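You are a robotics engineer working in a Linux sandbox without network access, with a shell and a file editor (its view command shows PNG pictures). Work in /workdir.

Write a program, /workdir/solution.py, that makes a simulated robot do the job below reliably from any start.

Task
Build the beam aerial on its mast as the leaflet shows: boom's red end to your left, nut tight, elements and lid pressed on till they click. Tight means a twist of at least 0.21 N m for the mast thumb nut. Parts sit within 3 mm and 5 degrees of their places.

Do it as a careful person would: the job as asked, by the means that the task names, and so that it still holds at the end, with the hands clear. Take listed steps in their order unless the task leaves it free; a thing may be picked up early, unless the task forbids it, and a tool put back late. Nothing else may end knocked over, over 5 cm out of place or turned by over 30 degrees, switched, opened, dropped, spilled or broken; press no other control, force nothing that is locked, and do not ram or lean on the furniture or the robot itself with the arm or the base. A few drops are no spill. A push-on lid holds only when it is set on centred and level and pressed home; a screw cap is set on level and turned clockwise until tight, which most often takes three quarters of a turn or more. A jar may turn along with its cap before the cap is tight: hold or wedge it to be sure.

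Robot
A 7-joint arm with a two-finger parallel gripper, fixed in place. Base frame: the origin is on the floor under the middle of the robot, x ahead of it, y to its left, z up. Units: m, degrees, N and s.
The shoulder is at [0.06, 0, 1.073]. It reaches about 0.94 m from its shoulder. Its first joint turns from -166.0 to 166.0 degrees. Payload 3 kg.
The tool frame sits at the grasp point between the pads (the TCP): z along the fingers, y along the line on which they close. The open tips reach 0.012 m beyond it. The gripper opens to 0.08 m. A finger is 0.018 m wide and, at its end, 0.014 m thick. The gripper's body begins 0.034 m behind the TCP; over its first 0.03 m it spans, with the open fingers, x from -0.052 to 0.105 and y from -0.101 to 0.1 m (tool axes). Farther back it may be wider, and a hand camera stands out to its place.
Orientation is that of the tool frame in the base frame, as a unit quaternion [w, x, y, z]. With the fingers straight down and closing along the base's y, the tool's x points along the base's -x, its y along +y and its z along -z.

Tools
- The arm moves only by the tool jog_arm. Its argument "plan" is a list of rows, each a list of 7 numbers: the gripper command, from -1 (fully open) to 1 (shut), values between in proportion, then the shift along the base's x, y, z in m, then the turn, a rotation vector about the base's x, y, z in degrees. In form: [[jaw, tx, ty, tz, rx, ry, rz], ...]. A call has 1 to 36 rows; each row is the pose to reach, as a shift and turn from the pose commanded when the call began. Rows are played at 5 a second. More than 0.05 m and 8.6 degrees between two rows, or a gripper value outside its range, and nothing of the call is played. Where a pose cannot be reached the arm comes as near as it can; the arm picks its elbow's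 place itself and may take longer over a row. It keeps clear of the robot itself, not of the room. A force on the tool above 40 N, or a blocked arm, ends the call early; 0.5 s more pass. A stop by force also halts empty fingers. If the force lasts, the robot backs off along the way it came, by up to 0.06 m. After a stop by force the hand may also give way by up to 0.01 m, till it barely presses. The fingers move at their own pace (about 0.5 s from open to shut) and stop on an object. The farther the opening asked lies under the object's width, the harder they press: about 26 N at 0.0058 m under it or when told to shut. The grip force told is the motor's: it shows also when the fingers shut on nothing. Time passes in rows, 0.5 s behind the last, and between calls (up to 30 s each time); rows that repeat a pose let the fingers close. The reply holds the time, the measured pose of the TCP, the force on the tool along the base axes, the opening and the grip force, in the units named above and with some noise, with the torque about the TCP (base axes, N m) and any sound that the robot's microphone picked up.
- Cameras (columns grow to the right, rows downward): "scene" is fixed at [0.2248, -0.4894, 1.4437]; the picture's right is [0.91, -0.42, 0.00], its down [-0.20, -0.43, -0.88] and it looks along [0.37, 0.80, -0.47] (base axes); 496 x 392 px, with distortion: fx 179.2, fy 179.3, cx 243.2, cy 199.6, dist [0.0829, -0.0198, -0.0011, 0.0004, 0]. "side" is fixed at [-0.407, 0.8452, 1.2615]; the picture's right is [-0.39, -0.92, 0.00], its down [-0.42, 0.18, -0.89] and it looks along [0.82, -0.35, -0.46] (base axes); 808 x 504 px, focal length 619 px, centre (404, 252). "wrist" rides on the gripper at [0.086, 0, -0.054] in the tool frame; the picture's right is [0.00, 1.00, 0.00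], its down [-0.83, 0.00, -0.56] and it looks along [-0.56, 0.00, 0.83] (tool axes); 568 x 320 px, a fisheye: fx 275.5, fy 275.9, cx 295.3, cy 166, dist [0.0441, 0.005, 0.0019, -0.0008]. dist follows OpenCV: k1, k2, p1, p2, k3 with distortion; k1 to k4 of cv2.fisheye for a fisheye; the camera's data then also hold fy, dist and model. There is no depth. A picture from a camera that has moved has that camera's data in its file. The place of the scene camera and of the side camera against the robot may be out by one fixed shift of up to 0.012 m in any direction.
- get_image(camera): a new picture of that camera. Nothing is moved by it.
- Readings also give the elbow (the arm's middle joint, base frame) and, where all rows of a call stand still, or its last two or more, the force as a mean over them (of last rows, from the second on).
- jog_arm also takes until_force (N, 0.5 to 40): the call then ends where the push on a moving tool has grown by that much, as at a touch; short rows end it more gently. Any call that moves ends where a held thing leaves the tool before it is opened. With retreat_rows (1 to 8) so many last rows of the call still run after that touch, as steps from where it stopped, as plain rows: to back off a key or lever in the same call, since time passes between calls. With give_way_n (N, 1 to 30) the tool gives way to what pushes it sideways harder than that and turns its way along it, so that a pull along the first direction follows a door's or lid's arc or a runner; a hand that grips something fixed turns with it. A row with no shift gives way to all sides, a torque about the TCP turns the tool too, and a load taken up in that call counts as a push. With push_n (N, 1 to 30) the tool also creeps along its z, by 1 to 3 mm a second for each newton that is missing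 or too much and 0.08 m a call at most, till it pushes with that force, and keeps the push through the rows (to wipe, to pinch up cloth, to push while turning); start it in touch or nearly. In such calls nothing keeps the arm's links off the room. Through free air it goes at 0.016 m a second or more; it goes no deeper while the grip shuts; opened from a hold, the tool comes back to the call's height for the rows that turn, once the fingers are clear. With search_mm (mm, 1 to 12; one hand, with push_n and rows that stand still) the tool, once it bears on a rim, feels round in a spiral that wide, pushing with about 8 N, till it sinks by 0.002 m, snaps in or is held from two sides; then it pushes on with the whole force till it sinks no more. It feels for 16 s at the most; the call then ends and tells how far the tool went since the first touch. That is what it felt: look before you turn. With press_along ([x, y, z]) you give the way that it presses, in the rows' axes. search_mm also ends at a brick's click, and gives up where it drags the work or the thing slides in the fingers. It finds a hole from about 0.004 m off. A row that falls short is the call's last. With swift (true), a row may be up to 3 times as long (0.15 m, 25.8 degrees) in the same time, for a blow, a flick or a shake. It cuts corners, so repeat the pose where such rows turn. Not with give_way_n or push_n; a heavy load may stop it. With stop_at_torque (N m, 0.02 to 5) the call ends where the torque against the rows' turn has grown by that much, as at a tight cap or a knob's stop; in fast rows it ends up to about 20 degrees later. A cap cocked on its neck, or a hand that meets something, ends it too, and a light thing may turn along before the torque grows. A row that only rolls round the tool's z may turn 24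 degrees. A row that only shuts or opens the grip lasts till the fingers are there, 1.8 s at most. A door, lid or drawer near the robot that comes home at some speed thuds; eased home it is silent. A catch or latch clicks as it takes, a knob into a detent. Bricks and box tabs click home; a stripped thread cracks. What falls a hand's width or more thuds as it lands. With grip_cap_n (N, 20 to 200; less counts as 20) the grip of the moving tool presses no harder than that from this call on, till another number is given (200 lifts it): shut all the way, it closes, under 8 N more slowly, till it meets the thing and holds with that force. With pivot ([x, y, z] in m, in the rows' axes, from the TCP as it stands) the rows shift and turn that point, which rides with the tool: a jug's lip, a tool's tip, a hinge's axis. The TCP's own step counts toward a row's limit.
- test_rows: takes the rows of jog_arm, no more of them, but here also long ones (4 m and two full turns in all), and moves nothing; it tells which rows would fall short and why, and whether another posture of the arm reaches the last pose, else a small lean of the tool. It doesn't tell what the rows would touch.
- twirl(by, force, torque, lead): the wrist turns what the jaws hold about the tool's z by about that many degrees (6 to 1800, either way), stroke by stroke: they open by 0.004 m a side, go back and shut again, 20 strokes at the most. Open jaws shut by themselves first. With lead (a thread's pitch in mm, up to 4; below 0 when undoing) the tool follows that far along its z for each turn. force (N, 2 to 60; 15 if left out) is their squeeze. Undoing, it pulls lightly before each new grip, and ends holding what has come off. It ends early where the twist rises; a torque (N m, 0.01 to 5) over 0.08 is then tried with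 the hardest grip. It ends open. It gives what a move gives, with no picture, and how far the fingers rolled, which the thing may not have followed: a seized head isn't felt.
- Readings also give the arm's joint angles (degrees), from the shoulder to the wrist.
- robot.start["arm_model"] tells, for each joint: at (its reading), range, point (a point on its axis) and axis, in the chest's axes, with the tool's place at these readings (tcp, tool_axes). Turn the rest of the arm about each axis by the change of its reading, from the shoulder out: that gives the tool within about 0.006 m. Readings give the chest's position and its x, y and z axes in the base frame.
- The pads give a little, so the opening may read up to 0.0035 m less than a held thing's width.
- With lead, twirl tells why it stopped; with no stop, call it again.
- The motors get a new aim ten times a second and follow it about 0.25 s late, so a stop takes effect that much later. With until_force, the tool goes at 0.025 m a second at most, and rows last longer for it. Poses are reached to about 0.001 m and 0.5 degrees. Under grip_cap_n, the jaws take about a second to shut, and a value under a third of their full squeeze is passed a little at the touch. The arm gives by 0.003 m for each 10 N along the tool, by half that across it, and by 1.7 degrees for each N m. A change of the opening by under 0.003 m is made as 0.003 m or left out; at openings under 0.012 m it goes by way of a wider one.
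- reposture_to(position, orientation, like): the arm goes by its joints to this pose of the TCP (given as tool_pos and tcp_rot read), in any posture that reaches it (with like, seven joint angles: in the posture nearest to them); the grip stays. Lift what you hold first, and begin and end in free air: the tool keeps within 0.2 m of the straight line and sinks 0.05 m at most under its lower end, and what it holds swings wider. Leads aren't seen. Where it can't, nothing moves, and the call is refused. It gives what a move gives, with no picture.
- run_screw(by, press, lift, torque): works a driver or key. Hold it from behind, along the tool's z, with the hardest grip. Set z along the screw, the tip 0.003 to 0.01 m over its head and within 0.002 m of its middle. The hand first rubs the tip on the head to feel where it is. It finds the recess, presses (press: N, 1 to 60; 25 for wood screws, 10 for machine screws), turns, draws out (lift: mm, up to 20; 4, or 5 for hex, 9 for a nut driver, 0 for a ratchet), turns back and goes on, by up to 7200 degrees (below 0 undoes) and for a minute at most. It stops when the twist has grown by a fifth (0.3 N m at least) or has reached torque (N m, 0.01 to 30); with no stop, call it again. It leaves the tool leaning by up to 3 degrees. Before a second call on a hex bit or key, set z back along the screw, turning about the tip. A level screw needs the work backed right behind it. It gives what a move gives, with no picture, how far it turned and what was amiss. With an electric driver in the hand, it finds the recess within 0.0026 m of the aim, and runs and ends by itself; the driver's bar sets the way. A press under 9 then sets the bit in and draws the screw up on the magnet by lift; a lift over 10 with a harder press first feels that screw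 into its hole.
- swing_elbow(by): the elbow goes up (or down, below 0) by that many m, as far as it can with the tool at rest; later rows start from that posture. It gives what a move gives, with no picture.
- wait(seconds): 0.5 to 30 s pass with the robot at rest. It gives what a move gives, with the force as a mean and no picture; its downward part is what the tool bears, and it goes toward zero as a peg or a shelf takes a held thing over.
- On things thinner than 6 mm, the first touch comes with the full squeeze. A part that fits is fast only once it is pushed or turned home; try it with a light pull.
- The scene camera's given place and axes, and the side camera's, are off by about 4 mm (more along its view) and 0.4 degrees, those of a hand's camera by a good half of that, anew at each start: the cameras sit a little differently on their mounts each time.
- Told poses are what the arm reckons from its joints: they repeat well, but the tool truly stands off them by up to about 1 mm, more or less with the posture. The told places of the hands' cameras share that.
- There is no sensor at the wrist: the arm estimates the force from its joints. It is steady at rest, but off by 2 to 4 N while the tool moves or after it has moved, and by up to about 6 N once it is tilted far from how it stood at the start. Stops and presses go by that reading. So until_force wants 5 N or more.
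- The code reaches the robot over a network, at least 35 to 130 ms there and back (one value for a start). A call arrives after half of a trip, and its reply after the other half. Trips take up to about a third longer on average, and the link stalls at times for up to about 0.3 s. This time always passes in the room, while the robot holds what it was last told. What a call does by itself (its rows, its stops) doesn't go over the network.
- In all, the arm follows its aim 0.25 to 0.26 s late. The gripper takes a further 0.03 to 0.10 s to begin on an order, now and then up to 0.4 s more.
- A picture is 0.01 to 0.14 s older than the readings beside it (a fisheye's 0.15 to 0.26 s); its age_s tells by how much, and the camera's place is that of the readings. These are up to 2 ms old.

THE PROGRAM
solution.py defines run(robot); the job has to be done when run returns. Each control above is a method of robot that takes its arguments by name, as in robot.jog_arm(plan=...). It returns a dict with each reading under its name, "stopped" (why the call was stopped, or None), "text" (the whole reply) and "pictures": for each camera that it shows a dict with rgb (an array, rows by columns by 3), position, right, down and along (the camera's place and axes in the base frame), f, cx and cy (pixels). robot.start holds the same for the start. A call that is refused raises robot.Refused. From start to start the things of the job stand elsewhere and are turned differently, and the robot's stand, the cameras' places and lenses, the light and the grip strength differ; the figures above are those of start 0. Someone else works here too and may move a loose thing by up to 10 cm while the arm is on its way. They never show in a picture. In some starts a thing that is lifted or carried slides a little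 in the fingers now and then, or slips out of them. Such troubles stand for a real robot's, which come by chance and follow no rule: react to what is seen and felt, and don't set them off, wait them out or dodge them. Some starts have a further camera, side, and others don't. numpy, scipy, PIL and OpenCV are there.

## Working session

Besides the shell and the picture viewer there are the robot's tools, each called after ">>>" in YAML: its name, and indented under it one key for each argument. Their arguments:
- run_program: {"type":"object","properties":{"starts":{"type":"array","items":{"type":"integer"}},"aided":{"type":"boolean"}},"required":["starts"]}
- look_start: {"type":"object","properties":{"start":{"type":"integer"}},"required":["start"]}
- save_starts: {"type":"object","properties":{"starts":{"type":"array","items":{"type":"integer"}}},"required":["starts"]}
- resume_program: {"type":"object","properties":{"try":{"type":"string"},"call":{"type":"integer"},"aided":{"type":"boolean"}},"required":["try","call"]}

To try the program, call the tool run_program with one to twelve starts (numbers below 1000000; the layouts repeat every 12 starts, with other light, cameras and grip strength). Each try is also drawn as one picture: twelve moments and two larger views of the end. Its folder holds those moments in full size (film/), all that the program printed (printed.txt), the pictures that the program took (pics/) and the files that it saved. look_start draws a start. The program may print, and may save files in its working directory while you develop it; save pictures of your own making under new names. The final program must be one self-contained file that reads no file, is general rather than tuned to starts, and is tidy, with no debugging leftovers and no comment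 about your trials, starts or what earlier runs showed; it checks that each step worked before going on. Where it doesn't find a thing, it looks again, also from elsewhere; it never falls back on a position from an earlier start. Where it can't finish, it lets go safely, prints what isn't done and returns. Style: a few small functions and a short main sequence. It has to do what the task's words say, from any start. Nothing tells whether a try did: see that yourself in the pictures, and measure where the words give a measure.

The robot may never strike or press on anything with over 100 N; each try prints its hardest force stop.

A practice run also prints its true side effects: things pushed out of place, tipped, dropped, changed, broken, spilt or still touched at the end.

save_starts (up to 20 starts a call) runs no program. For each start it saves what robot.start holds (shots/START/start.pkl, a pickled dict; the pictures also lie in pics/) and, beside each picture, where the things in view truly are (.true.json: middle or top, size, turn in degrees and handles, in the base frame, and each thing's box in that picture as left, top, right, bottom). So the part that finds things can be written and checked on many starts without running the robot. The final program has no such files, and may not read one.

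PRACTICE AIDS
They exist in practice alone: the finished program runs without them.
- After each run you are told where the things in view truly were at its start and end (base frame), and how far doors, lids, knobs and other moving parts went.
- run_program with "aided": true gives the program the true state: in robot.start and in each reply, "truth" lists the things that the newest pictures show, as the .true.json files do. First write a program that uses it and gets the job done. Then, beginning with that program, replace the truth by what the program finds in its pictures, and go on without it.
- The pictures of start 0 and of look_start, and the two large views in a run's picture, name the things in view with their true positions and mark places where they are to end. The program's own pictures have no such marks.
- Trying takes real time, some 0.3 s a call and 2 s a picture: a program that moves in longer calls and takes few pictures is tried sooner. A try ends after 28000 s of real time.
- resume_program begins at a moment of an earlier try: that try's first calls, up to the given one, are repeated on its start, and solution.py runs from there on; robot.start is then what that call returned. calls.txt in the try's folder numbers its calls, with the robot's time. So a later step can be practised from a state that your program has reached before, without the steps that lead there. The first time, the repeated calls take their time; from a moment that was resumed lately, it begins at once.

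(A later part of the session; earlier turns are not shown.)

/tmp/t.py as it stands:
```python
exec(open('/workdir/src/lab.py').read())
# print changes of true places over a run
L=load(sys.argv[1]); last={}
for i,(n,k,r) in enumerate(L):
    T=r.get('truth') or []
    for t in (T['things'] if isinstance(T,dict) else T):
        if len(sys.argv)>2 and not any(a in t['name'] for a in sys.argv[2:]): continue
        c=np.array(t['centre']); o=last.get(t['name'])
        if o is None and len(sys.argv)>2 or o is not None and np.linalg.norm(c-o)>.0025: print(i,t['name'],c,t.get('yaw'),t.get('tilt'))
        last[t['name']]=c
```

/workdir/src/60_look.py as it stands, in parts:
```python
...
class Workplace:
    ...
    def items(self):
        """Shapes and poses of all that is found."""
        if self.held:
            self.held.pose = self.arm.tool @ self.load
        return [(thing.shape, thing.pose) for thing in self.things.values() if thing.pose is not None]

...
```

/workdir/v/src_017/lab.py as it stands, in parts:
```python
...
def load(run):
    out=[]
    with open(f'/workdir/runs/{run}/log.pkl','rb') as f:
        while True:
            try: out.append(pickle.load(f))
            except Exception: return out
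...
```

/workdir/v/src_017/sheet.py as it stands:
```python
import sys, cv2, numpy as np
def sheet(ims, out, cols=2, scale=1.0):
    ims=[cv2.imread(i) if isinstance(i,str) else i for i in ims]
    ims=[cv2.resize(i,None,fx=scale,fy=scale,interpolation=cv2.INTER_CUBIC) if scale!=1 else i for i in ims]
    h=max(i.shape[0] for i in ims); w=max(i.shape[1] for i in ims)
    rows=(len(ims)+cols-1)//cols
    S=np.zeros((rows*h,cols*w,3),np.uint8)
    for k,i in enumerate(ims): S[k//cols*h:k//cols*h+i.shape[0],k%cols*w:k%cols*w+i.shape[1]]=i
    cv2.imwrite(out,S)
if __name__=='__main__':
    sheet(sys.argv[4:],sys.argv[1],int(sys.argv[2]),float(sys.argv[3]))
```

>>> run_program:
  starts: [24,25,26,27,28,29,30,31,32,33,34,35]
  aided: true

```text
start 24: the program ran to its end; ended at 808 s after 368 calls; force stops 0; side effects: none; picture: runs/022_start24/film.png
truly, at the start (base frame, m): aerial boom middle [0.25, 0.528, 0.747], turned -45.0 degrees; mast thumb nut middle [0.513, 0.441, 0.747], turned -72.0 degrees; white reflector element middle [0.395, 0.514, 0.753], turned -51.0 degrees; black dipole element middle [0.266, 0.643, 0.757], turned -42.0 degrees; red director element middle [0.441, 0.353, 0.75], turned 104.0 degrees; orange director element middle [0.15, 0.743, 0.75], turned -179.0 degrees; yellow director element middle [0.341, 0.544, 0.753], turned -58.0 degrees; green director element middle [0.305, 0.778, 0.753], turned -53.0 degrees; blue director element middle [0.422, 0.63, 0.753], turned -39.0 degrees; purple director element middle [0.328, 0.619, 0.753], turned -61.0 degrees; dipole lid middle [0.231, 0.841, 0.746], turned -154.0 degrees
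truly, at the end (base frame, m): aerial boom middle [0.426, 0.685, 0.807], turned -45.0 degrees; mast thumb nut middle [0.428, 0.682, 0.822], turned -47.0 degrees; white reflector element middle [0.303, 0.809, 0.817], turned 135.0 degrees; black dipole element middle [0.335, 0.776, 0.821], turned -45.0 degrees; red director element middle [0.368, 0.743, 0.817], turned 135.0 degrees; orange director element middle [0.399, 0.712, 0.817], turned -45.0 degrees; yellow director element middle [0.458, 0.652, 0.817], turned -45.0 degrees; green director element middle [0.49, 0.62, 0.817], turned 135.0 degrees; blue director element middle [0.522, 0.587, 0.817], turned 134.0 degrees; purple director element middle [0.555, 0.554, 0.817], turned -45.0 degrees; dipole lid middle [0.335, 0.776, 0.836], turned 135.0 degrees; beam aerial leaflet middle [0.582, 0.844, 0.873], turned -34.0 degrees; blue test plug middle [0.152, 0.879, 0.746], turned -45.0 degrees; blue test plug middle [0.115, 0.915, 0.746], turned -45.0 degrees; blue test lead middle [0.048, 0.812, 0.743]; black test plug middle [0.077, 0.953, 0.746], turned -45.0 degrees
The aerial is built.

start 25: the program ran to its end; ended at 848 s after 383 calls; force stops 0; side effects: none; picture: runs/022_start25/film.png
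truly, at the start (base frame, m): aerial boom middle [0.209, 0.469, 0.747], turned -47.0 degrees; mast thumb nut middle [0.511, 0.579, 0.747], turned -6.0 degrees; white reflector element middle [0.356, 0.478, 0.753], turned -56.0 degrees; black dipole element middle [0.251, 0.639, 0.757], turned -35.0 degrees; red director element middle [0.454, 0.343, 0.75], turned -169.0 degrees; orange director element middle [0.208, 0.738, 0.75], turned 50.0 degrees; yellow director element middle [0.346, 0.577, 0.753], turned -42.0 degrees; green director element middle [0.143, 0.653, 0.753], turned -35.0 degrees; blue director element middle [0.415, 0.43, 0.75], turned -38.0 degrees; purple director element middle [0.272, 0.581, 0.753], turned -46.0 degrees; dipole lid middle [0.314, 0.805, 0.746], turned -123.0 degrees
truly, at the end (base frame, m): aerial boom middle [0.39, 0.649, 0.807], turned -46.0 degrees; mast thumb nut middle [0.392, 0.647, 0.822], turned 148.0 degrees; white reflector element middle [0.269, 0.775, 0.817], turned -46.0 degrees; black dipole element middle [0.301, 0.742, 0.821], turned -46.0 degrees; red director element middle [0.333, 0.709, 0.817], turned -46.0 degrees; orange director element middle [0.363, 0.677, 0.817], turned -46.0 degrees; yellow director element middle [0.422, 0.617, 0.817], turned -46.0 degrees; green director element middle [0.454, 0.583, 0.817], turned -46.0 degrees; blue director element middle [0.486, 0.55, 0.817], turned 134.0 degrees; purple director element middle [0.517, 0.517, 0.817], turned -46.0 degrees; dipole lid middle [0.301, 0.742, 0.836], turned -46.0 degrees; beam aerial leaflet middle [0.563, 0.769, 0.873], turned -43.0 degrees; blue test plug middle [0.116, 0.843, 0.746], turned -45.0 degrees; blue test plug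 middle [0.08, 0.88, 0.746], turned -45.0 degrees; blue test lead middle [0.013, 0.777, 0.743]; black test plug middle [0.042, 0.917, 0.746], turned -45.0 degrees
The aerial is built.

start 26: the program ran to its end; ended at 870 s after 422 calls; force stops 0; side effects: none; picture: runs/022_start26/film.png
truly, at the start (base frame, m): aerial boom middle [0.211, 0.464, 0.747], turned -43.0 degrees; mast thumb nut middle [0.589, 0.503, 0.747], turned -138.0 degrees; white reflector element middle [0.343, 0.484, 0.753], turned -49.0 degrees; black dipole element middle [0.244, 0.607, 0.757], turned -42.0 degrees; red director element middle [0.461, 0.324, 0.75], turned 53.0 degrees; orange director element middle [0.088, 0.728, 0.75], turned 13.0 degrees; yellow director element middle [0.363, 0.586, 0.753], turned -52.0 degrees; green director element middle [0.248, 0.735, 0.75], turned -13.0 degrees; blue director element middle [0.471, 0.437, 0.75], turned -148.0 degrees; purple director element middle [0.268, 0.56, 0.753], turned -52.0 degrees; dipole lid middle [0.154, 0.778, 0.746], turned -152.0 degrees; swab tube middle [0.509, 0.226, 0.783], turned -35.0 degrees; flux jar middle [0.569, 0.286, 0.764], turned -35.0 degrees; alcohol bottle middle [0.629, 0.346, 0.789], turned -35.0 degrees
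truly, at the end (base frame, m): aerial boom middle [0.39, 0.649, 0.807], turned -45.0 degrees; mast thumb nut middle [0.392, 0.647, 0.822], turned -49.0 degrees; white reflector element middle [0.267, 0.772, 0.817], turned -45.0 degrees; black dipole element middle [0.299, 0.74, 0.821], turned -45.0 degrees; red director element middle [0.332, 0.707, 0.817], turned 136.0 degrees; orange director element middle [0.363, 0.676, 0.817], turned -45.0 degrees; yellow director element middle [0.422, 0.617, 0.817], turned 135.0 degrees; green director element middle [0.455, 0.584, 0.817], turned -45.0 degrees; blue director element middle [0.488, 0.552, 0.817], turned 135.0 degrees; purple director element middle [0.52, 0.519, 0.817], turned -45.0 degrees; dipole lid middle [0.299, 0.74, 0.836], turned -45.0 degrees; beam aerial leaflet middle [0.492, 0.791, 0.873], turned -29.0 degrees; blue test plug middle [0.116, 0.843, 0.746], turned -45.0 degrees; blue test plug middle [0.08, 0.88, 0.746], turned -45.0 degrees; blue test lead middle [0.013, 0.777, 0.743]; black test plug middle [0.042, 0.917, 0.746], turned -45.0 degrees
The aerial is built.

start 27: the program ran to its end; ended at 1276 s after 642 calls; force stops 0; side effects: none; picture: runs/022_start27/film.png
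truly, at the start (base frame, m): aerial boom middle [0.32, 0.425, 0.747], turned -41.0 degrees; mast thumb nut middle [0.667, 0.496, 0.747], turned -88.0 degrees; white reflector element middle [0.538, 0.443, 0.75], turned 145.0 degrees; black dipole element middle [0.376, 0.536, 0.757], turned -40.0 degrees; red director element middle [0.554, 0.306, 0.75], turned 143.0 degrees; orange director element middle [0.251, 0.664, 0.75], turned -48.0 degrees; yellow director element middle [0.469, 0.47, 0.75], turned -31.0 degrees; green director element middle [0.353, 0.628, 0.753], turned -25.0 degrees; blue director element middle [0.539, 0.372, 0.753], turned -42.0 degrees; purple director element middle [0.412, 0.497, 0.753], turned -50.0 degrees; dipole lid middle [0.478, 0.686, 0.746], turned 61.0 degrees; swab tube middle [0.651, 0.156, 0.783], turned -35.0 degrees
truly, at the end (base frame, m): aerial boom middle [0.532, 0.579, 0.807], turned -45.0 degrees; mast thumb nut middle [0.534, 0.576, 0.822], turned -61.0 degrees; white reflector element middle [0.407, 0.701, 0.817], turned -45.0 degrees; black dipole element middle [0.44, 0.669, 0.821], turned -45.0 degrees; red director element middle [0.473, 0.637, 0.817], turned 136.0 degrees; orange director element middle [0.504, 0.606, 0.817], turned -45.0 degrees; yellow director element middle [0.564, 0.547, 0.817], turned -45.0 degrees; green director element middle [0.597, 0.515, 0.817], turned 135.0 degrees; blue director element middle [0.63, 0.482, 0.817], turned -44.0 degrees; purple director element middle [0.662, 0.45, 0.817], turned -45.0 degrees; dipole lid middle [0.44, 0.669, 0.836], turned 136.0 degrees; blue test plug middle [0.258, 0.772, 0.746], turned -45.0 degrees; beam aerial leaflet middle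 [0.741, 0.711, 0.873], turned -51.0 degrees; blue test plug middle [0.221, 0.809, 0.746], turned -45.0 degrees; blue test lead middle [0.154, 0.706, 0.743]; black test plug middle [0.183, 0.847, 0.746], turned -45.0 degrees
the white part is not where it was; looking again
the green part has shifted in the fingers; looking again
the part slipped out of the fingers; looking again
the part slipped out of the fingers; looking again
The aerial is built.

start 28: the program ran to its end; ended at 796 s after 364 calls; force stops 0; side effects: none; picture: runs/022_start28/film.png
truly, at the start (base frame, m): aerial boom middle [0.197, 0.5, 0.747], turned -44.0 degrees; mast thumb nut middle [0.568, 0.599, 0.747], turned 85.0 degrees; white reflector element middle [0.504, 0.482, 0.75], turned 24.0 degrees; black dipole element middle [0.309, 0.611, 0.757], turned 129.0 degrees; red director element middle [0.522, 0.323, 0.75], turned 78.0 degrees; orange director element middle [0.146, 0.675, 0.75], turned 119.0 degrees; yellow director element middle [0.388, 0.514, 0.753], turned -38.0 degrees; green director element middle [0.234, 0.635, 0.753], turned -57.0 degrees; blue director element middle [0.397, 0.43, 0.753], turned -43.0 degrees; purple director element middle [0.302, 0.512, 0.753], turned -28.0 degrees; dipole lid middle [0.414, 0.777, 0.746], turned -106.0 degrees; swab tube middle [0.544, 0.191, 0.783], turned -35.0 degrees; flux jar middle [0.605, 0.251, 0.764], turned -35.0 degrees; alcohol bottle middle [0.665, 0.311, 0.789], turned -35.0 degrees
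truly, at the end (base frame, m): aerial boom middle [0.425, 0.614, 0.807], turned -46.0 degrees; mast thumb nut middle [0.428, 0.612, 0.822], turned -21.0 degrees; white reflector element middle [0.303, 0.738, 0.817], turned -46.0 degrees; black dipole element middle [0.336, 0.706, 0.821], turned 135.0 degrees; red director element middle [0.368, 0.673, 0.817], turned 134.0 degrees; orange director element middle [0.399, 0.641, 0.817], turned -46.0 degrees; yellow director element middle [0.457, 0.581, 0.817], turned -46.0 degrees; green director element middle [0.489, 0.548, 0.817], turned -45.0 degrees; blue director element middle [0.522, 0.516, 0.817], turned -46.0 degrees; purple director element middle [0.554, 0.483, 0.817], turned -45.0 degrees; dipole lid middle [0.336, 0.706, 0.836], turned -45.0 degrees; beam aerial leaflet middle [0.568, 0.848, 0.873], turned -42.0 degrees; blue test plug middle [0.152, 0.808, 0.746], turned -45.0 degrees; blue test plug middle [0.115, 0.845, 0.746], turned -45.0 degrees; blue test lead middle [0.048, 0.741, 0.743]; black test plug middle [0.077, 0.882, 0.746], turned -45.0 degrees
The aerial is built.

start 29: the program ran to its end; ended at 858 s after 399 calls; force stops 0; side effects: none; picture: runs/022_start29/film.png
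truly, at the start (base frame, m): aerial boom middle [0.198, 0.483, 0.747], turned -43.0 degrees; mast thumb nut middle [0.567, 0.433, 0.747], turned 127.0 degrees; white reflector element middle [0.489, 0.57, 0.75], turned 54.0 degrees; black dipole element middle [0.233, 0.611, 0.757], turned -43.0 degrees; red director element middle [0.495, 0.377, 0.75], turned -177.0 degrees; orange director element middle [0.149, 0.785, 0.75], turned -81.0 degrees; yellow director element middle [0.37, 0.601, 0.753], turned -41.0 degrees; green director element middle [0.21, 0.656, 0.753], turned -47.0 degrees; blue director element middle [0.365, 0.44, 0.753], turned -59.0 degrees; purple director element middle [0.275, 0.516, 0.753], turned -70.0 degrees; dipole lid middle [0.303, 0.738, 0.746], turned -20.0 degrees
truly, at the end (base frame, m): aerial boom middle [0.39, 0.65, 0.807], turned -44.0 degrees; mast thumb nut middle [0.392, 0.647, 0.822], turned 143.0 degrees; white reflector element middle [0.265, 0.772, 0.817], turned -44.0 degrees; black dipole element middle [0.298, 0.74, 0.821], turned -44.0 degrees; red director element middle [0.331, 0.707, 0.817], turned 136.0 degrees; orange director element middle [0.362, 0.677, 0.817], turned 136.0 degrees; yellow director element middle [0.422, 0.618, 0.817], turned 136.0 degrees; green director element middle [0.455, 0.586, 0.817], turned -44.0 degrees; blue director element middle [0.488, 0.554, 0.817], turned -44.0 degrees; purple director element middle [0.521, 0.521, 0.817], turned -44.0 degrees; dipole lid middle [0.298, 0.74, 0.836], turned -44.0 degrees; beam aerial leaflet middle [0.46, 0.846, 0.873], turned -46.0 degrees; blue test plug middle [0.116, 0.843, 0.746], turned -45.0 degrees; blue test plug middle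 [0.08, 0.88, 0.746], turned -45.0 degrees; blue test lead middle [0.013, 0.777, 0.743]; black test plug middle [0.042, 0.917, 0.746], turned -45.0 degrees
The aerial is built.

start 30: the program ran to its end; ended at 840 s after 398 calls; force stops 0; side effects: none; picture: runs/022_start30/film.png
truly, at the start (base frame, m): aerial boom middle [0.398, 0.218, 0.747], turned -42.0 degrees; mast thumb nut middle [0.701, 0.306, 0.747], turned -24.0 degrees; white reflector element middle [0.576, 0.179, 0.753], turned -42.0 degrees; black dipole element middle [0.467, 0.349, 0.757], turned -41.0 degrees; red director element middle [0.801, 0.139, 0.75], turned 96.0 degrees; orange director element middle [0.317, 0.43, 0.75], turned -87.0 degrees; yellow director element middle [0.595, 0.3, 0.753], turned -34.0 degrees; green director element middle [0.412, 0.391, 0.753], turned -50.0 degrees; blue director element middle [0.619, 0.13, 0.753], turned -35.0 degrees; purple director element middle [0.487, 0.281, 0.75], turned 149.0 degrees; dipole lid middle [0.516, 0.622, 0.746], turned -148.0 degrees; swab tube middle [0.721, -0.057, 0.783], turned -35.0 degrees; flux jar middle [0.781, 0.004, 0.764], turned -35.0 degrees; alcohol bottle middle [0.841, 0.064, 0.789], turned -35.0 degrees
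truly, at the end (base frame, m): aerial boom middle [0.601, 0.367, 0.807], turned -45.0 degrees; mast thumb nut middle [0.605, 0.364, 0.822], turned -45.0 degrees; white reflector element middle [0.478, 0.49, 0.817], turned -45.0 degrees; black dipole element middle [0.511, 0.458, 0.821], turned -45.0 degrees; red director element middle [0.543, 0.425, 0.817], turned 135.0 degrees; orange director element middle [0.574, 0.394, 0.817], turned -45.0 degrees; yellow director element middle [0.634, 0.335, 0.817], turned 135.0 degrees; green director element middle [0.666, 0.302, 0.817], turned -45.0 degrees; blue director element middle [0.699, 0.27, 0.817], turned -45.0 degrees; purple director element middle [0.731, 0.237, 0.817], turned -45.0 degrees; dipole lid middle [0.511, 0.458, 0.836], turned 135.0 degrees; blue test plug middle [0.328, 0.56, 0.746], turned -45.0 degrees; beam aerial leaflet middle [0.814, 0.461, 0.873], turned -61.0 degrees; blue test plug middle [0.292, 0.597, 0.746], turned -45.0 degrees; blue test lead middle [0.225, 0.494, 0.743]; black test plug middle [0.254, 0.635, 0.746], turned -45.0 degrees
The aerial is built.

start 31: the program ran to its end; ended at 835 s after 399 calls; force stops 0; side effects: none; picture: runs/022_start31/film.png
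truly, at the start (base frame, m): aerial boom middle [0.408, 0.377, 0.747], turned 3.0 degrees; mast thumb nut middle [0.691, 0.569, 0.747], turned 174.0 degrees; white reflector element middle [0.521, 0.582, 0.753], turned 4.0 degrees; black dipole element middle [0.317, 0.48, 0.757], turned 5.0 degrees; red director element middle [0.666, 0.457, 0.75], turned -166.0 degrees; orange director element middle [0.187, 0.565, 0.75], turned 25.0 degrees; yellow director element middle [0.446, 0.532, 0.75], turned -7.0 degrees; green director element middle [0.248, 0.504, 0.753], turned -2.0 degrees; blue director element middle [0.576, 0.61, 0.753], turned -9.0 degrees; purple director element middle [0.385, 0.496, 0.753], turned -4.0 degrees; dipole lid middle [0.274, 0.75, 0.746], turned -39.0 degrees
truly, at the end (base frame, m): aerial boom middle [0.417, 0.635, 0.807], turned -1.0 degrees; mast thumb nut middle [0.42, 0.635, 0.822], turned 148.0 degrees; white reflector element middle [0.242, 0.637, 0.817], turned 0.0 degrees; black dipole element middle [0.288, 0.636, 0.821], turned -1.0 degrees; red director element middle [0.334, 0.636, 0.817], turned 0.0 degrees; orange director element middle [0.378, 0.636, 0.817], turned 179.0 degrees; yellow director element middle [0.462, 0.635, 0.817], turned 0.0 degrees; green director element middle [0.508, 0.634, 0.817], turned -1.0 degrees; blue director element middle [0.554, 0.634, 0.817], turned 180.0 degrees; purple director element middle [0.6, 0.633, 0.817], turned -1.0 degrees; dipole lid middle [0.288, 0.636, 0.836], turned 0.0 degrees; blue test plug middle [0.086, 0.578, 0.746], turned 0.0 degrees; blue test plug middle [0.034, 0.578, 0.746], turned 0.0 degrees; beam aerial leaflet middle [0.551, 0.823, 0.873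], turned -2.0 degrees; blue test lead middle [0.06, 0.458, 0.743]; black test plug middle [-0.019, 0.578, 0.746], turned 0.0 degrees
The aerial is built.

start 32: the program ran to its end; ended at 683 s after 329 calls; force stops 0; side effects: none; picture: runs/022_start32/film.png
truly, at the start (base frame, m): aerial boom middle [0.476, 0.292, 0.747], turned -89.0 degrees; mast thumb nut middle [0.767, 0.025, 0.747], turned 46.0 degrees; white reflector element middle [0.63, 0.15, 0.75], turned 83.0 degrees; black dipole element middle [0.619, 0.319, 0.757], turned -93.0 degrees; red director element middle [0.508, -0.006, 0.75], turned 161.0 degrees; orange director element middle [0.665, 0.459, 0.75], turned -46.0 degrees; yellow director element middle [0.555, 0.242, 0.753], turned -99.0 degrees; green director element middle [0.554, 0.397, 0.753], turned -95.0 degrees; blue director element middle [0.642, 0.072, 0.75], turned 85.0 degrees; purple director element middle [0.666, 0.257, 0.75], turned 104.0 degrees; dipole lid middle [0.808, 0.46, 0.746], turned 110.0 degrees; swab tube middle [0.52, -0.15, 0.783], turned -80.0 degrees; flux jar middle [0.605, -0.15, 0.764], turned -80.0 degrees; alcohol bottle middle [0.69, -0.15, 0.789], turned -80.0 degrees
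truly, at the end (base frame, m): aerial boom middle [0.735, 0.233, 0.807], turned -89.0 degrees; mast thumb nut middle [0.788, 0.09, 0.747], turned 43.0 degrees; white reflector element middle [0.63, 0.15, 0.75], turned 83.0 degrees; black dipole element middle [0.619, 0.319, 0.757], turned -93.0 degrees; red director element middle [0.508, -0.006, 0.75], turned 161.0 degrees; orange director element middle [0.665, 0.459, 0.75], turned -46.0 degrees; yellow director element middle [0.555, 0.242, 0.753], turned -99.0 degrees; green director element middle [0.554, 0.397, 0.753], turned -95.0 degrees; blue director element middle [0.642, 0.072, 0.75], turned 85.0 degrees; purple director element middle [0.666, 0.257, 0.75], turned 104.0 degrees; dipole lid middle [0.611, 0.005, 0.746], turned -90.0 degrees; beam aerial leaflet middle [0.927, 0.189, 0.873], turned -92.0 degrees; alcohol bottle middle [0.69, -0.15, 0.789], turned -80.0 degrees; flux jar middle [0.605, -0.15, 0.764], turned -80.0 degrees; swab tube middle [0.52, -0.15, 0.783], turned -80.0 degrees
the nut part is not where it was; looking again
the nut part is not where it was; looking again
the nut part is not where it was; looking again
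the nut part is not where it was; looking again
the nut part is not where it was; looking again
Not mounted: nut, white, black, red, orange, yellow, green, blue, purple, lid

start 33: the program ran to its end; ended at 1054 s after 515 calls; force stops 0; side effects: none; picture: runs/022_start33/film.png
truly, at the start (base frame, m): aerial boom middle [0.282, 0.437, 0.747], turned -44.0 degrees; mast thumb nut middle [0.483, 0.43, 0.747], turned 135.0 degrees; white reflector element middle [0.468, 0.533, 0.753], turned -43.0 degrees; black dipole element middle [0.339, 0.744, 0.757], turned -35.0 degrees; red director element middle [0.54, 0.355, 0.75], turned -147.0 degrees; orange director element middle [0.131, 0.681, 0.75], turned -88.0 degrees; yellow director element middle [0.273, 0.604, 0.753], turned -50.0 degrees; green director element middle [0.207, 0.626, 0.753], turned -35.0 degrees; blue director element middle [0.54, 0.514, 0.753], turned -66.0 degrees; purple director element middle [0.374, 0.549, 0.75], turned -47.0 degrees; dipole lid middle [0.294, 0.817, 0.746], turned -56.0 degrees; swab tube middle [0.58, 0.226, 0.783], turned -35.0 degrees; flux jar middle [0.64, 0.286, 0.764], turned -35.0 degrees; alcohol bottle middle [0.7, 0.346, 0.789], turned -35.0 degrees
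truly, at the end (base frame, m): aerial boom middle [0.461, 0.649, 0.807], turned -45.0 degrees; mast thumb nut middle [0.463, 0.647, 0.822], turned 161.0 degrees; white reflector element middle [0.338, 0.773, 0.817], turned -45.0 degrees; black dipole element middle [0.37, 0.74, 0.821], turned -45.0 degrees; red director element middle [0.402, 0.708, 0.817], turned 135.0 degrees; orange director element middle [0.433, 0.677, 0.817], turned -45.0 degrees; yellow director element middle [0.493, 0.617, 0.817], turned -45.0 degrees; green director element middle [0.525, 0.584, 0.817], turned -46.0 degrees; blue director element middle [0.557, 0.552, 0.817], turned 135.0 degrees; purple director element middle [0.59, 0.519, 0.817], turned -45.0 degrees; dipole lid middle [0.318, 0.905, 0.746], turned -38.0 degrees; beam aerial leaflet middle [0.585, 0.758, 0.873], turned -47.0 degrees; alcohol bottle middle [0.7, 0.346, 0.789], turned -35.0 degrees; flux jar middle [0.64, 0.286, 0.764], turned -35.0 degrees; swab tube middle [0.58, 0.226, 0.783], turned -35.0 degrees
the lid part is not where it was; looking again
the hand cannot get at the lid part; looking again
the hand cannot get at the lid part; looking again
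the hand cannot get at the lid part; looking again
the hand cannot get at the lid part; looking again
the hand cannot get at the lid part; looking again
Not mounted: lid

start 34: the program ran to its end; ended at 965 s after 427 calls; force stops 0; side effects: none; picture: runs/022_start34/film.png
truly, at the start (base frame, m): aerial boom middle [0.217, 0.465, 0.747], turned -44.0 degrees; mast thumb nut middle [0.593, 0.543, 0.747], turned 164.0 degrees; white reflector element middle [0.441, 0.54, 0.75], turned 32.0 degrees; black dipole element middle [0.233, 0.624, 0.757], turned -47.0 degrees; red director element middle [0.498, 0.414, 0.75], turned -42.0 degrees; orange director element middle [0.179, 0.725, 0.75], turned 128.0 degrees; yellow director element middle [0.346, 0.622, 0.75], turned 6.0 degrees; green director element middle [0.193, 0.658, 0.753], turned -50.0 degrees; blue director element middle [0.384, 0.431, 0.753], turned -45.0 degrees; purple director element middle [0.286, 0.54, 0.753], turned -23.0 degrees; dipole lid middle [0.291, 0.798, 0.746], turned 70.0 degrees; swab tube middle [0.509, 0.226, 0.783], turned -35.0 degrees; flux jar middle [0.569, 0.286, 0.764], turned -35.0 degrees; alcohol bottle middle [0.629, 0.346, 0.789], turned -35.0 degrees
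truly, at the end (base frame, m): aerial boom middle [0.39, 0.649, 0.807], turned -46.0 degrees; mast thumb nut middle [0.392, 0.647, 0.822], turned -123.0 degrees; white reflector element middle [0.436, 0.406, 0.75], turned -16.0 degrees; black dipole element middle [0.233, 0.624, 0.757], turned -47.0 degrees; red director element middle [0.498, 0.414, 0.75], turned -42.0 degrees; orange director element middle [0.179, 0.725, 0.75], turned 128.0 degrees; yellow director element middle [0.332, 0.493, 0.75], turned -17.0 degrees; green director element middle [0.193, 0.658, 0.753], turned -50.0 degrees; blue director element middle [0.384, 0.431, 0.753], turned -45.0 degrees; purple director element middle [0.286, 0.54, 0.753], turned -23.0 degrees; dipole lid middle [0.1, 0.658, 0.746], turned 44.0 degrees; beam aerial leaflet middle [0.63, 0.733, 0.873], turned -38.0 degrees; blue test plug middle [0.116, 0.843, 0.746], turned -45.0 degrees; blue test lead middle [0.013, 0.777, 0.743]
the nut did not come tight; looking again
the nut part was not found; looking again
the nut part was not found; looking again
the nut part was not found; looking again
the nut part was not found; looking again
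Not mounted: nut, white, black, red, orange, yellow, green, blue, purple, lid

start 35: the program ran to its end; ended at 1128 s after 526 calls; force stops 0; side effects: none; picture: runs/022_start35/film.png
truly, at the start (base frame, m): aerial boom middle [0.3, 0.393, 0.747], turned -45.0 degrees; mast thumb nut middle [0.691, 0.368, 0.747], turned 30.0 degrees; white reflector element middle [0.459, 0.372, 0.753], turned -49.0 degrees; black dipole element middle [0.363, 0.53, 0.757], turned -55.0 degrees; red director element middle [0.547, 0.278, 0.753], turned -67.0 degrees; orange director element middle [0.222, 0.62, 0.75], turned 100.0 degrees; yellow director element middle [0.417, 0.393, 0.753], turned -44.0 degrees; green director element middle [0.293, 0.552, 0.75], turned 140.0 degrees; blue director element middle [0.512, 0.335, 0.75], turned -56.0 degrees; purple director element middle [0.446, 0.515, 0.753], turned -40.0 degrees; dipole lid middle [0.356, 0.62, 0.746], turned -158.0 degrees; swab tube middle [0.615, 0.12, 0.783], turned -35.0 degrees; flux jar middle [0.675, 0.18, 0.764], turned -35.0 degrees; alcohol bottle middle [0.735, 0.24, 0.789], turned -35.0 degrees
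truly, at the end (base frame, m): aerial boom middle [0.496, 0.543, 0.807], turned -45.0 degrees; mast thumb nut middle [0.499, 0.541, 0.822], turned 118.0 degrees; white reflector element middle [0.373, 0.667, 0.817], turned -45.0 degrees; black dipole element middle [0.405, 0.634, 0.821], turned -45.0 degrees; red director element middle [0.438, 0.601, 0.817], turned -45.0 degrees; orange director element middle [0.469, 0.57, 0.817], turned -45.0 degrees; yellow director element middle [0.528, 0.511, 0.817], turned -45.0 degrees; green director element middle [0.561, 0.478, 0.817], turned -45.0 degrees; blue director element middle [0.593, 0.446, 0.817], turned -45.0 degrees; purple director element middle [0.626, 0.413, 0.817], turned 135.0 degrees; dipole lid middle [0.405, 0.634, 0.836], turned -45.0 degrees; beam aerial leaflet middle [0.6, 0.676, 0.873], turned -28.0 degrees; blue test plug middle [0.222, 0.737, 0.746], turned -45.0 degrees; blue test plug middle [0.186, 0.774, 0.746], turned -45.0 degrees; blue test lead middle [0.119, 0.67, 0.743]; black test plug middle [0.148, 0.811, 0.746], turned -45.0 degrees
the lid part has shifted in the fingers; looking again
the lid part has shifted in the fingers; looking again
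the lid part has shifted in the fingers; looking again
the hand met something on its way to the orange part; looking again
The aerial is built.
```

```bash
cd /workdir && export OMP_NUM_THREADS=1 OPENBLAS_NUM_THREADS=1; grep -v route runs/022_start32/trace.txt | grep -E 'nut|TROUBLE' | cut -c1-150 | head -40; echo; grep -v route runs/022_start34/trace.txt | grep -E 'nut|TROUBLE|twirl' | cut -c1-210 | head -40; python3 /tmp/t.py 022_start34 mast
```

```text
24 37 find nut 0.83 [765.9  25.3 740. ][ -0.   -0.  -86.8]
63 135 move nut rest 0 lean 15 15 w27 a77.0 open 41 41 cost 0.0 0.0
66 143 refit nut 0.08 66.20 [-1.5 -2.4  0. ][0.  0.  0.2]
66 143 TROUBLE the nut part is not where it was
92 183 find nut 0.29 [599.8 325.1 753.5][ 4.2 89.9 -4.2]
116 227 find nut 0.34 [940.  607.2 740. ][  0.    0.  -89.9]
140 278 find nut 0.74 [787.2  90.4 740. ][ -0.    0.  -89.7]
140 278 move nut MOUNT 0 lean 0 0 w27 a80.0 open 41 41 cost 0.0 0.0
143 306 refit nut 24.9mm 7.00 [0.1 0.5 0. ][-0.  0. -0.]
143 306 TROUBLE the nut part is not where it was
169 345 find nut 0.33 [932.6 599.6 753.5][-102.9   39.4  102.9]
193 390 find nut 0.58 [787.2  90.3 740. ][ -0.    0.  -89.7]
193 390 move nut MOUNT 0 lean 0 0 w27 a80.0 open 41 41 cost 0.0 0.0
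196 412 refit nut 6.5mm 10.00 [0.3 1.7 0. ][-0.  0. -0.]
196 412 TROUBLE the nut part is not where it was
222 451 find nut 0.30 [599.4 323.6 753.5][ 2.7 90.  -2.7]
246 496 find nut 0.56 [787.2  90.4 740. ][ -0.    0.  -89.6]
246 496 move nut MOUNT 0 lean 0 0 w27 a80.0 open 41 41 cost 0.0 0.0
249 517 refit nut 9.0mm 9.00 [-0.3 -0.6 -0. ][ 0. -0.  0.]
249 517 TROUBLE the nut part is not where it was
275 556 find nut 0.25 [614.1 322.4 753.5][-122.9    9.1  122.9]
299 600 find nut 0.34 [938.9 606.9 740. ][  0.   -0.  -90.1]
323 651 find nut 0.74 [787.2  90.5 740. ][ -0.    0.  -86.7]
323 651 move nut MOUNT 0 lean 0 0 w27 a80.0 open 41 41 cost 0.0 0.0
326 679 refit nut 13.4mm 4.00 [ 0.1 -0.8 -0. ][ 0.  0. -0.]
326 679 TROUBLE the nut part is not where it was

30 46 find nut 0.76 [592.9 544.9 740. ][ -0.    0.  -45.9]
104 179 move nut MOUNT 0 lean 0 0 w27 a80.0 open 41 41 cost 0.0 0.0
107 184 refit nut 0.78 66.60 [ 1.3 -1.  -0. ][ 0.  -0.   3.5]
110 188 grip nut -0.3mm 29.80 [-0.3 -0.2  0.1][-0.2  0.1 -0. ]
112 190 refit nut 0.61 55.80 [-0.3 -1.8 -0. ][-0.   0.  -0.1]
116 198 refit nut 0.73 57.20 [-0.4  0.4  0. ][-0.4  0.   0. ]
119 200 refit nut 0.86 57.20 [ 0.1  0.1 -0.2][ 0.  -0.1 -0. ]
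121 203 touch nut 6.6mm
122 212 search nut 6.2mm -0.4mm [ 0.   0.  -0.4] None  it sank and bears again, or is h
123 275 twirl 0.12 1080.00 None [-0.6  0.2 -2.4][0. 0. 0.]
125 340 twirl 0.12 734.00 the twist at the wrist rose to the torque asked for [-0.3  0.1 -1.6][0. 0. 0.]
126 356 twirl 0.30 60.00 None [-1.   0.2 -1.2][0. 0. 0.]
127 362 twirl 0.26 60.00 None [-1.7  1.2 -1.7][0. 0. 0.]
128 375 twirl 0.22 60.00 None [-1.6  1.2 -1.8][0. 0. 0.]
128 375 TROUBLE the nut did not come tight
154 413 find nut 0.19 [229.5 631.6 740. ][  0.    0.  -46.1]
178 456 find nut 0.22 [229.6 631.  740. ][  0.   -0.  -46.4]
202 504 find nut 0.21 [229.6 630.8 740. ][  0.   -0.  -47.6]
202 504 TROUBLE the nut part was not found
228 560 find nut 0.19 [226.  627.7 740. ][  0.  -0. -47.]
252 603 find nut 0.21 [225.  629.3 740. ][  0.    0.  -48.1]
276 653 find nut 0.19 [229.5 631.  740. ][  0.    0.  -46.3]
276 653 TROUBLE the nut part was not found
302 708 find nut 0.22 [218.8 612.2 753.5][-36.7  84.5  36.7]
326 750 find nut 0.20 [225.  629.2 740. ][  0.   -0.  -45.3]
350 797 find nut 0.19 [229.5 630.9 740. ][  0.    0.  -46.8]
350 797 TROUBLE the nut part was not found
376 853 find nut 0.18 [225.5 629.5 740. ][  0.    0.  -45.5]
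400 895 find nut 0.20 [225.5 629.2 740. ][  0.   -0.  -45.7]
424 944 find nut 0.19 [229.2 631.  740. ][  0.   0. -46.]
424 944 TROUBLE the nut part was not found
0 mast thumb nut [0.593 0.543 0.747] 164.0 0
113 mast thumb nut [0.593 0.543 0.792] 163.0 1
114 mast thumb nut [0.395 0.646 0.868] 107.0 1
117 mast thumb nut [0.393 0.646 0.837] 106.0 1
121 mast thumb nut [0.392 0.647 0.828] 101.0 0
123 mast thumb nut [0.392 0.647 0.825] 99.0 0
```

```bash
cd /workdir && export OMP_NUM_THREADS=1 OPENBLAS_NUM_THREADS=1 && grep -v route runs/022_start35/trace.txt | grep -E -B5 'TROUBLE' | cut -c1-150 | head -40; echo;  grep -v route runs/022_start27/trace.txt | grep -E -B4 'TROUBLE' | cut -c1-150; echo; grep -v route runs/022_start33/trace.txt | grep -E 'lid' | cut -c1-150 | head -12
```

```text
70 294 move lid rest 0 lean 20 20 w38 a138.0 open 52 52 cost 1.7 0.9
73 303 refit lid 0.86 91.60 [ 0.5  0.  -0. ][ 0.  -0.  -0.1]
76 308 grip lid -0.4mm 40.20 [ 0.4 -0.4 -0.3][-0.1 -0.2 -0.1]
78 309 refit lid 0.88 17.00 [-2.2 -2.1 -0. ][-0.1 -0.1 23.1]
83 324 refit lid 0.10 68.80 [-0. -0. -0.][-0.1 -0.2 -0. ]
83 324 TROUBLE the lid part has shifted in the fingers
--
114 384 move lid rest 0 lean 20 20 w38 a138.0 open 52 52 cost 1.5 0.9
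117 399 refit lid 0.87 91.60 [ 0.7  0.1 -0. ][ 0.  -0.  -0.2]
120 404 grip lid -0.4mm 39.70 [ 0.4 -0.7 -0. ][-0.1  0.2  0.1]
122 405 refit lid 0.88 17.00 [-1.7 -1.9  0. ][ 0.1 -0.  23.2]
127 420 refit lid 0.08 68.40 [-0.1 -0.  -0. ][-0.1 -0.2 -0. ]
127 420 TROUBLE the lid part has shifted in the fingers
--
158 480 move lid rest 0 lean 20 20 w38 a138.0 open 52 52 cost 1.8 0.9
161 494 refit lid 0.85 91.60 [ 0.5  0.1 -0. ][ 0.   0.  -0.2]
164 500 grip lid -0.4mm 39.80 [ 0.  -0.9 -0.5][-0.2 -0.2 -0.1]
166 501 refit lid 0.99 9.00 [-8.8 -1.3 -0. ][-0.1 -0.1 22.3]
171 516 refit lid 0.07 55.80 [-0.1  0.1  0.2][-0.1 -0.1 -0. ]
171 516 TROUBLE the lid part has shifted in the fingers
--
296 750 refit boom 0.75 244.00 [-0.3  0.4  0. ][-0.  0.  0.]
298 753 touch red 11.5mm
299 758 search red 0.9mm -0.3mm [ -0.7  -1.4 -10.9] snap  it sank and bears again, or is h
301 760 move orange rest 1 lean 30 30 w25 a251.0 open 39 39 cost 0.0 0.0
304 767 refit orange 0.75 195.40 [-0.  -0.5 -0.1][-1.1 -0.  -0. ]
306 770 TROUBLE the hand met something on its way to the orange part

109 360 twirl 0.12 184.00 the twist at the wrist rose to the torque asked for [-0.8  0.7  4.5][0. 0. 0.]
110 372 twirl 0.30 1.00 the twist at the wrist rose to the torque asked for [-0.9  1.2  4.9][0. 0. 0.]
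112 375 move white rest 1 lean 5 5 w24 a71.0 open 38 34 cost 0.0 0.0
115 380 refit white 34.3mm 218.60 [-0.  -0.5 -0.1][0.3 0.  0. ]
115 380 TROUBLE the white part is not where it was
--
222 572 refit green 0.65 129.20 [-0.1 -1.1  0. ][ 0.  -0.   1.1]
225 576 grip green -0.1mm 38.70 [-0.5 -0.4  0.6][ 0.1  0.1 -0.1]
227 578 refit green 0.73 102.40 [-0.7  0.  -0. ][ 0.  -0.  -0.3]
232 588 refit green 0.20 110.80 [-0.3 -0.2  0.1][ 0.4 -0.1  0.2]
232 588 TROUBLE the green part has shifted in the fingers
--
493 1034 move purple MOUNT 0 lean 0 0 w20 a198.0 open 34 34 cost 0.0 1.4
496 1039 refit purple 0.77 158.40 [ 0.1 -0.2  0. ][-0.  -0.   0.1]
499 1044 grip purple -0.4mm 39.00 [-0.2 -0.2 -0.1][-0.4  0.4  0.1]
501 1045 refit purple 0.66 139.40 [ 1.  -0.6 -0. ][-0.  -0.  -0.2]
502 1047 TROUBLE the part slipped out of the fingers
--
528 1085 move purple rest 1 lean 0 0 w24 a72.0 open 38 38 cost 0.0 0.0
531 1095 refit purple 0.66 184.60 [-0.  -0.3 -0.2][-0. -0. -0.]
534 1100 grip purple 0.1mm 39.10 [-0.3  0.4  0. ][ 0.   0.3 -0.1]
536 1101 refit purple 0.52 157.60 [-0.  -0.8 -0.2][-0.1  0.  -0. ]
538 1104 TROUBLE the part slipped out of the fingers

24 36 find lid 0.57 [292.9 817.7 740. ][ -0.   -0.  118.7]
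60 115 move lid rest 0 lean 30 30 w32 a120.0 open 46 46 cost 1.4 0.0
63 124 refit lid 15.8mm 70.00 [ 1.4 -0.8  0. ][ 0.   0.  -1.6]
63 124 TROUBLE the lid part is not where it was
90 165 find lid 0.80 [317.2 905.  740. ][ -0.   -0.  -38.1]
408 892 TROUBLE the hand cannot get at the lid part
434 929 find lid 0.74 [317.1 905.  740. ][  0.  -0. -38.]
434 929 TROUBLE the hand cannot get at the lid part
460 969 find lid 0.75 [317.3 905.1 740. ][  0.  -0. -38.]
460 969 TROUBLE the hand cannot get at the lid part
486 1009 find lid 0.75 [317.3 905.2 740. ][ -0.   -0.  -37.9]
486 1009 TROUBLE the hand cannot get at the lid part
```

```bash
cd /workdir && export OMP_NUM_THREADS=1 OPENBLAS_NUM_THREADS=1 && cat /tmp/l.py; python3 - <<'EOF'
exec(open('/workdir/src/lab.py').read())
for run,a,b in (('022_start34',121,131),('022_start35',303,309)):
  L=load(run)
  for j in range(a,b):
    n,k,r=L[j]
    T=r.get('truth') or []
    tr=[(t['centre'],t['yaw'],t['tilt']) for t in (T['things'] if isinstance(T,dict) else T) if t['name'].startswith('mast th' if '34' in run else 'orange')]
    print(j,n,{x:y for x,y in k.items() if x!='plan'},k.get('plan',[[]])[-1] and np.round(k['plan'][-1],4),r.get('t'),r.get('tool_pos'),r.get('wrist_force'),r.get('wrist_torque'),r.get('width'),r.get('finger_force'),r.get('heard'),r.get('stopped'),tr)
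EOF
cat /tmp/tw.py; grep -h twirl runs/022_*/trace.txt | cut -c1-30,75-120 | awk '{printf "%s | ", $0} NR%3==0 {print ""}' | sed 's/\[0. 0. 0.\]//g' | cut -c1-200
```

```text
exec(open('/workdir/src/lab.py').read())
L=load(sys.argv[1])
for i,(n,k,r) in enumerate(L):
    if int(sys.argv[2])<=i<=int(sys.argv[3]) and 'tool_pos' in r:
        print(i,n,{a:b for a,b in k.items() if a!='plan'},round(r['t'],1),(np.array(r['tool_pos'])-(0,0,TABLE))*1e3,r['wrist_force'],r['wrist_torque'][2],r['width'],r['joint angles'][6],(r['stopped'] or '')[:70],{a:b for a,b in r.items() if a not in ('t','tool_pos','tcp_rot','wrist_force','wrist_torque','width','finger_force','joint angles','stopped','text','pictures','truth','elbow','chest position','chest axes','stops so far','mean force','arm_model')})
121 jog_arm {'until_force': 7} [ 1.    -0.     0.    -0.015  0.195  0.151 -0.026] 203.4 [0.3927, 0.6474, 0.8364] [1.9, 4.1, -7.4] [-0.28, 0.25, 0.14] 0.0262 30.2 None stopped in row 6: the force on the tool changed by as much as was asked; the commanded pose now lies on the row's line, as far along as the tool got [([0.392, 0.647, 0.828], 101.0, 0)]
122 jog_arm {'push_n': 10, 'search_mm': 4, 'press_along': [0, 0, -1]} [1. 0. 0. 0. 0. 0. 0.] 211.5 [0.3928, 0.6474, 0.8359] [1.1, 1.7, -1.2] [-0.23, 0.2, 0.11] 0.0262 30.1 None stopped in row 5: it sank and bears again, or is held from two sides; the commanded pose is now the measured one [([0.392, 0.647, 0.828], 100.0, 0)]
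123 twirl {'by': 1080, 'force': 20, 'torque': 0.12, 'lead': 1.0} [] 274.7 [0.3923, 0.6472, 0.8274] [0.0, 0.6, -1.1] [-0.29, 0.14, -0.01] 0.0411 0.0 None None [([0.392, 0.647, 0.825], 99.0, 0)]
124 jog_arm {'until_force': 7} [-0.03   0.     0.     0.006  0.     0.     0.   ] 275.9 [0.3923, 0.6471, 0.8349] [-0.1, 2.5, -2.0] [-0.36, 0.21, -0.09] 0.0411 0.0 None None [([0.392, 0.647, 0.825], 99.0, 0)]
125 twirl {'by': 1080, 'force': 20, 'torque': 0.12, 'lead': 1.0} [] 340.4 [0.3926, 0.6471, 0.8282] [-0.7, 1.1, -0.9] [-0.33, 0.11, 0.01] 0.0415 0.0 None the twist at the wrist rose to the torque asked for [([0.392, 0.647, 0.823], 64.0, 0)]
126 twirl {'by': 60, 'force': 20, 'torque': 0.3, 'lead': 1.0} [] 355.6 [0.3919, 0.6472, 0.8286] [0.0, -0.8, -2.3] [-0.07, 0.11, -0.08] 0.0415 0.1 None None [([0.392, 0.647, 0.823], -2.0, 0)]
127 twirl {'by': 60, 'force': 20, 'torque': 0.26, 'lead': 1.0} [] 362.0 [0.3912, 0.6482, 0.8281] [0.3, 0.2, -3.3] [-0.06, 0.16, -0.12] 0.0415 0.1 None None [([0.392, 0.647, 0.822], -62.0, 0)]
128 twirl {'by': 60, 'force': 20, 'torque': 0.22, 'lead': 1.0} [] 375.2 [0.3913, 0.6482, 0.828] [-0.4, 0.9, 0.2] [-0.3, 0.16, -0.08] 0.0411 0.0 None None [([0.392, 0.647, 0.822], -123.0, 0)]
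129 jog_arm {} [-0.128  0.     0.     0.     0.     0.     0.   ] 376.2 [0.3913, 0.6482, 0.828] [-0.4, 0.8, 0.0] [-0.29, 0.14, -0.07] 0.0452 0.2 None None [([0.392, 0.647, 0.822], -123.0, 0)]
130 jog_arm {} [-0.128 -0.     0.     0.045  0.     0.     0.   ] 377.4 [0.3912, 0.6475, 0.8724] [-0.4, -0.5, -2.1] [0.05, 0.12, -0.21] 0.0452 0.2 None None [([0.392, 0.647, 0.822], -123.0, 0)]
303 wait {'seconds': 0.5} [] 767.1 [0.2186, 0.6402, 0.7957] [-0.6, -0.1, -1.6] [-0.03, -0.24, 0.12] 0.0389 0.0 None None [([0.222, 0.62, 0.75], 100.0, 90)]
304 get_image {'camera': 'wrist'} [] None None None None None None None None [([0.222, 0.62, 0.75], 100.0, 90)]
305 jog_arm {} [ 0.035  0.001 -0.009 -0.017 -0.014  0.203  1.21 ] 768.8 [0.2196, 0.6313, 0.7789] [-1.5, 0.5, -0.7] [0.03, -0.29, 0.24] 0.0389 0.1 None None [([0.222, 0.62, 0.75], 100.0, 90)]
306 jog_arm {'until_force': 9} [ 0.035  0.002 -0.013 -0.022  0.2    0.042 -0.089] 770.4 [0.2211, 0.6245, 0.7669] [1.1, -0.3, 0.8] [0.02, -0.09, 0.14] 0.0391 0.3 None stopped in row 5: the force on the tool changed by as much as was asked; the commanded pose now lies on the row's line, as far along as the tool got [([0.222, 0.62, 0.75], 50.0, 90)]
307 jog_arm {} [-0.077  0.     0.     0.     0.     0.     0.   ] 771.7 [0.221, 0.6246, 0.7669] [1.1, -0.6, 0.0] [0.03, -0.01, 0.13] 0.0432 0.1 None None [([0.222, 0.62, 0.75], 11.0, 90)]
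308 jog_arm {} [-0.077 -0.004  0.022  0.039  0.     0.     0.   ] 773.1 [0.2164, 0.6467, 0.8059] [-0.5, -1.3, 0.2] [0.19, -0.17, 0.18] 0.0432 0.1 None None [([0.222, 0.62, 0.75], 99.0, 90)]
exec(open('/workdir/src/lab.py').read())
def load_until(run,nmax):
    out=[]
    with open(f'/workdir/runs/{run}/log.pkl','rb') as f:
        while len(out)<nmax:
            try: out.append(pickle.load(f))
            except Exception: break
    return out
for run in sys.argv[1:]:
    tr=[l.split() for l in open(f'/workdir/runs/{run}/trace.txt')]; n=max(int(w[0]) for w in tr if w[2]=='twirl')
    L=load_until(run,n+8); s=''
    for i,(nm,k,r) in enumerate(L):
        if nm=='twirl' and i>n-6 and (k['torque']>.2 or r['stopped']):
            t=truth_of([L[i]]).get('mast thumb nut',{}); s+=f" | {k['torque']} rolled {r['fingers rolled']:.0f} {'STOP' if r['stopped'] else '-'} yaw {t.get('yaw')}"
    print(run,'F',[w[5] for w in tr if w[2]=='grip'][0],s)
121 299 twirl 0.12 1050.00 Non | 123 360 twirl 0.12 900.00 None | 125 394 twirl 0.12 209.00 the for [-0.8  0.7  3.4] | 
126 408 twirl 0.30 41.00 the tor [-0.5  0.5  3.9] | 99 252 twirl 0.12 1060.00 None | 101 312 twirl 0.12 900.00 None | 
103 346 twirl 0.12 209.00 the for [-0.2 -0.2  3.7] | 104 362 twirl 0.30 60.00 None  | 105 373 twirl 0.26 2.00 the twr [-0.3 -0.2  3.9] | 
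83 217 twirl 0.12 1080.00 None | 85 278 twirl 0.12 910.00 None  | 87 311 twirl 0.12 184.00 the tor [-1.   1.5  3.5] | 
88 323 twirl 0.30 2.00 the twi [-1.   1.8  3.7] | 105 266 twirl 0.12 1070.00 Non | 107 327 twirl 0.12 900.00 None | 
109 360 twirl 0.12 184.00 the for [-0.8  0.7  4.5] | 110 372 twirl 0.30 1.00 the twr [-0.9  1.2  4.9] | 101 270 twirl 0.12 1080.00 Non | 
103 330 twirl 0.12 910.00 None | 105 363 twirl 0.12 185.00 the for [-1.6  1.1  3.3] | 106 376 twirl 0.30 2.00 the twr [-1.7  0.5  3.5] | 
136 298 twirl 0.12 1080.00 Non | 138 358 twirl 0.12 910.00 None | 140 383 twirl 0.12 136.00 the for [-0.7  0.8  3.5] | 
141 398 twirl 0.30 60.00 None  | 142 421 twirl 0.26 60.00 None  | 143 439 twirl 0.22 22.00 the tor [-0.9  0.4  3.9] | 
81 216 twirl 0.12 980.00 None  | 83 278 twirl 0.12 900.00 None  | 85 312 twirl 0.12 286.00 the tor [ 1.4 -0.9  2.2] | 
86 326 twirl 0.30 47.00 the twr [ 0.7 -1.5  2.3] | 100 250 twirl 0.12 980.00 None | 102 311 twirl 0.12 900.00 None | 
104 346 twirl 0.12 260.00 the for [ 1.4 -0.1  3. ] | 105 353 twirl 0.30 60.00 None  | 106 365 twirl 0.26 2.00 the twr [0.7 0.2 3. ] | 
129 319 twirl 0.12 1050.00 Non | 131 379 twirl 0.12 900.00 None | 133 413 twirl 0.12 208.00 the for [0.2 0.7 3.3] | 
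134 430 twirl 0.30 60.00 None  | 135 441 twirl 0.26 1.00 the twr [-0.3  0.8  3.3] | 123 275 twirl 0.12 1080.00 Non | 
125 340 twirl 0.12 734.00 the for [-0.3  0.1 -1.6] | 126 356 twirl 0.30 60.00 None  | 127 362 twirl 0.26 60.00 None  | 
128 375 twirl 0.22 60.00 None  | 63 186 twirl 0.12 1070.00 None | 65 247 twirl 0.12 900.00 None  | 
67 280 twirl 0.12 184.00 the tor [-0.8 -0.   2.9] | 68 292 twirl 0.30 11.00 the twr [-0.8  0.1  2.9] | 
```

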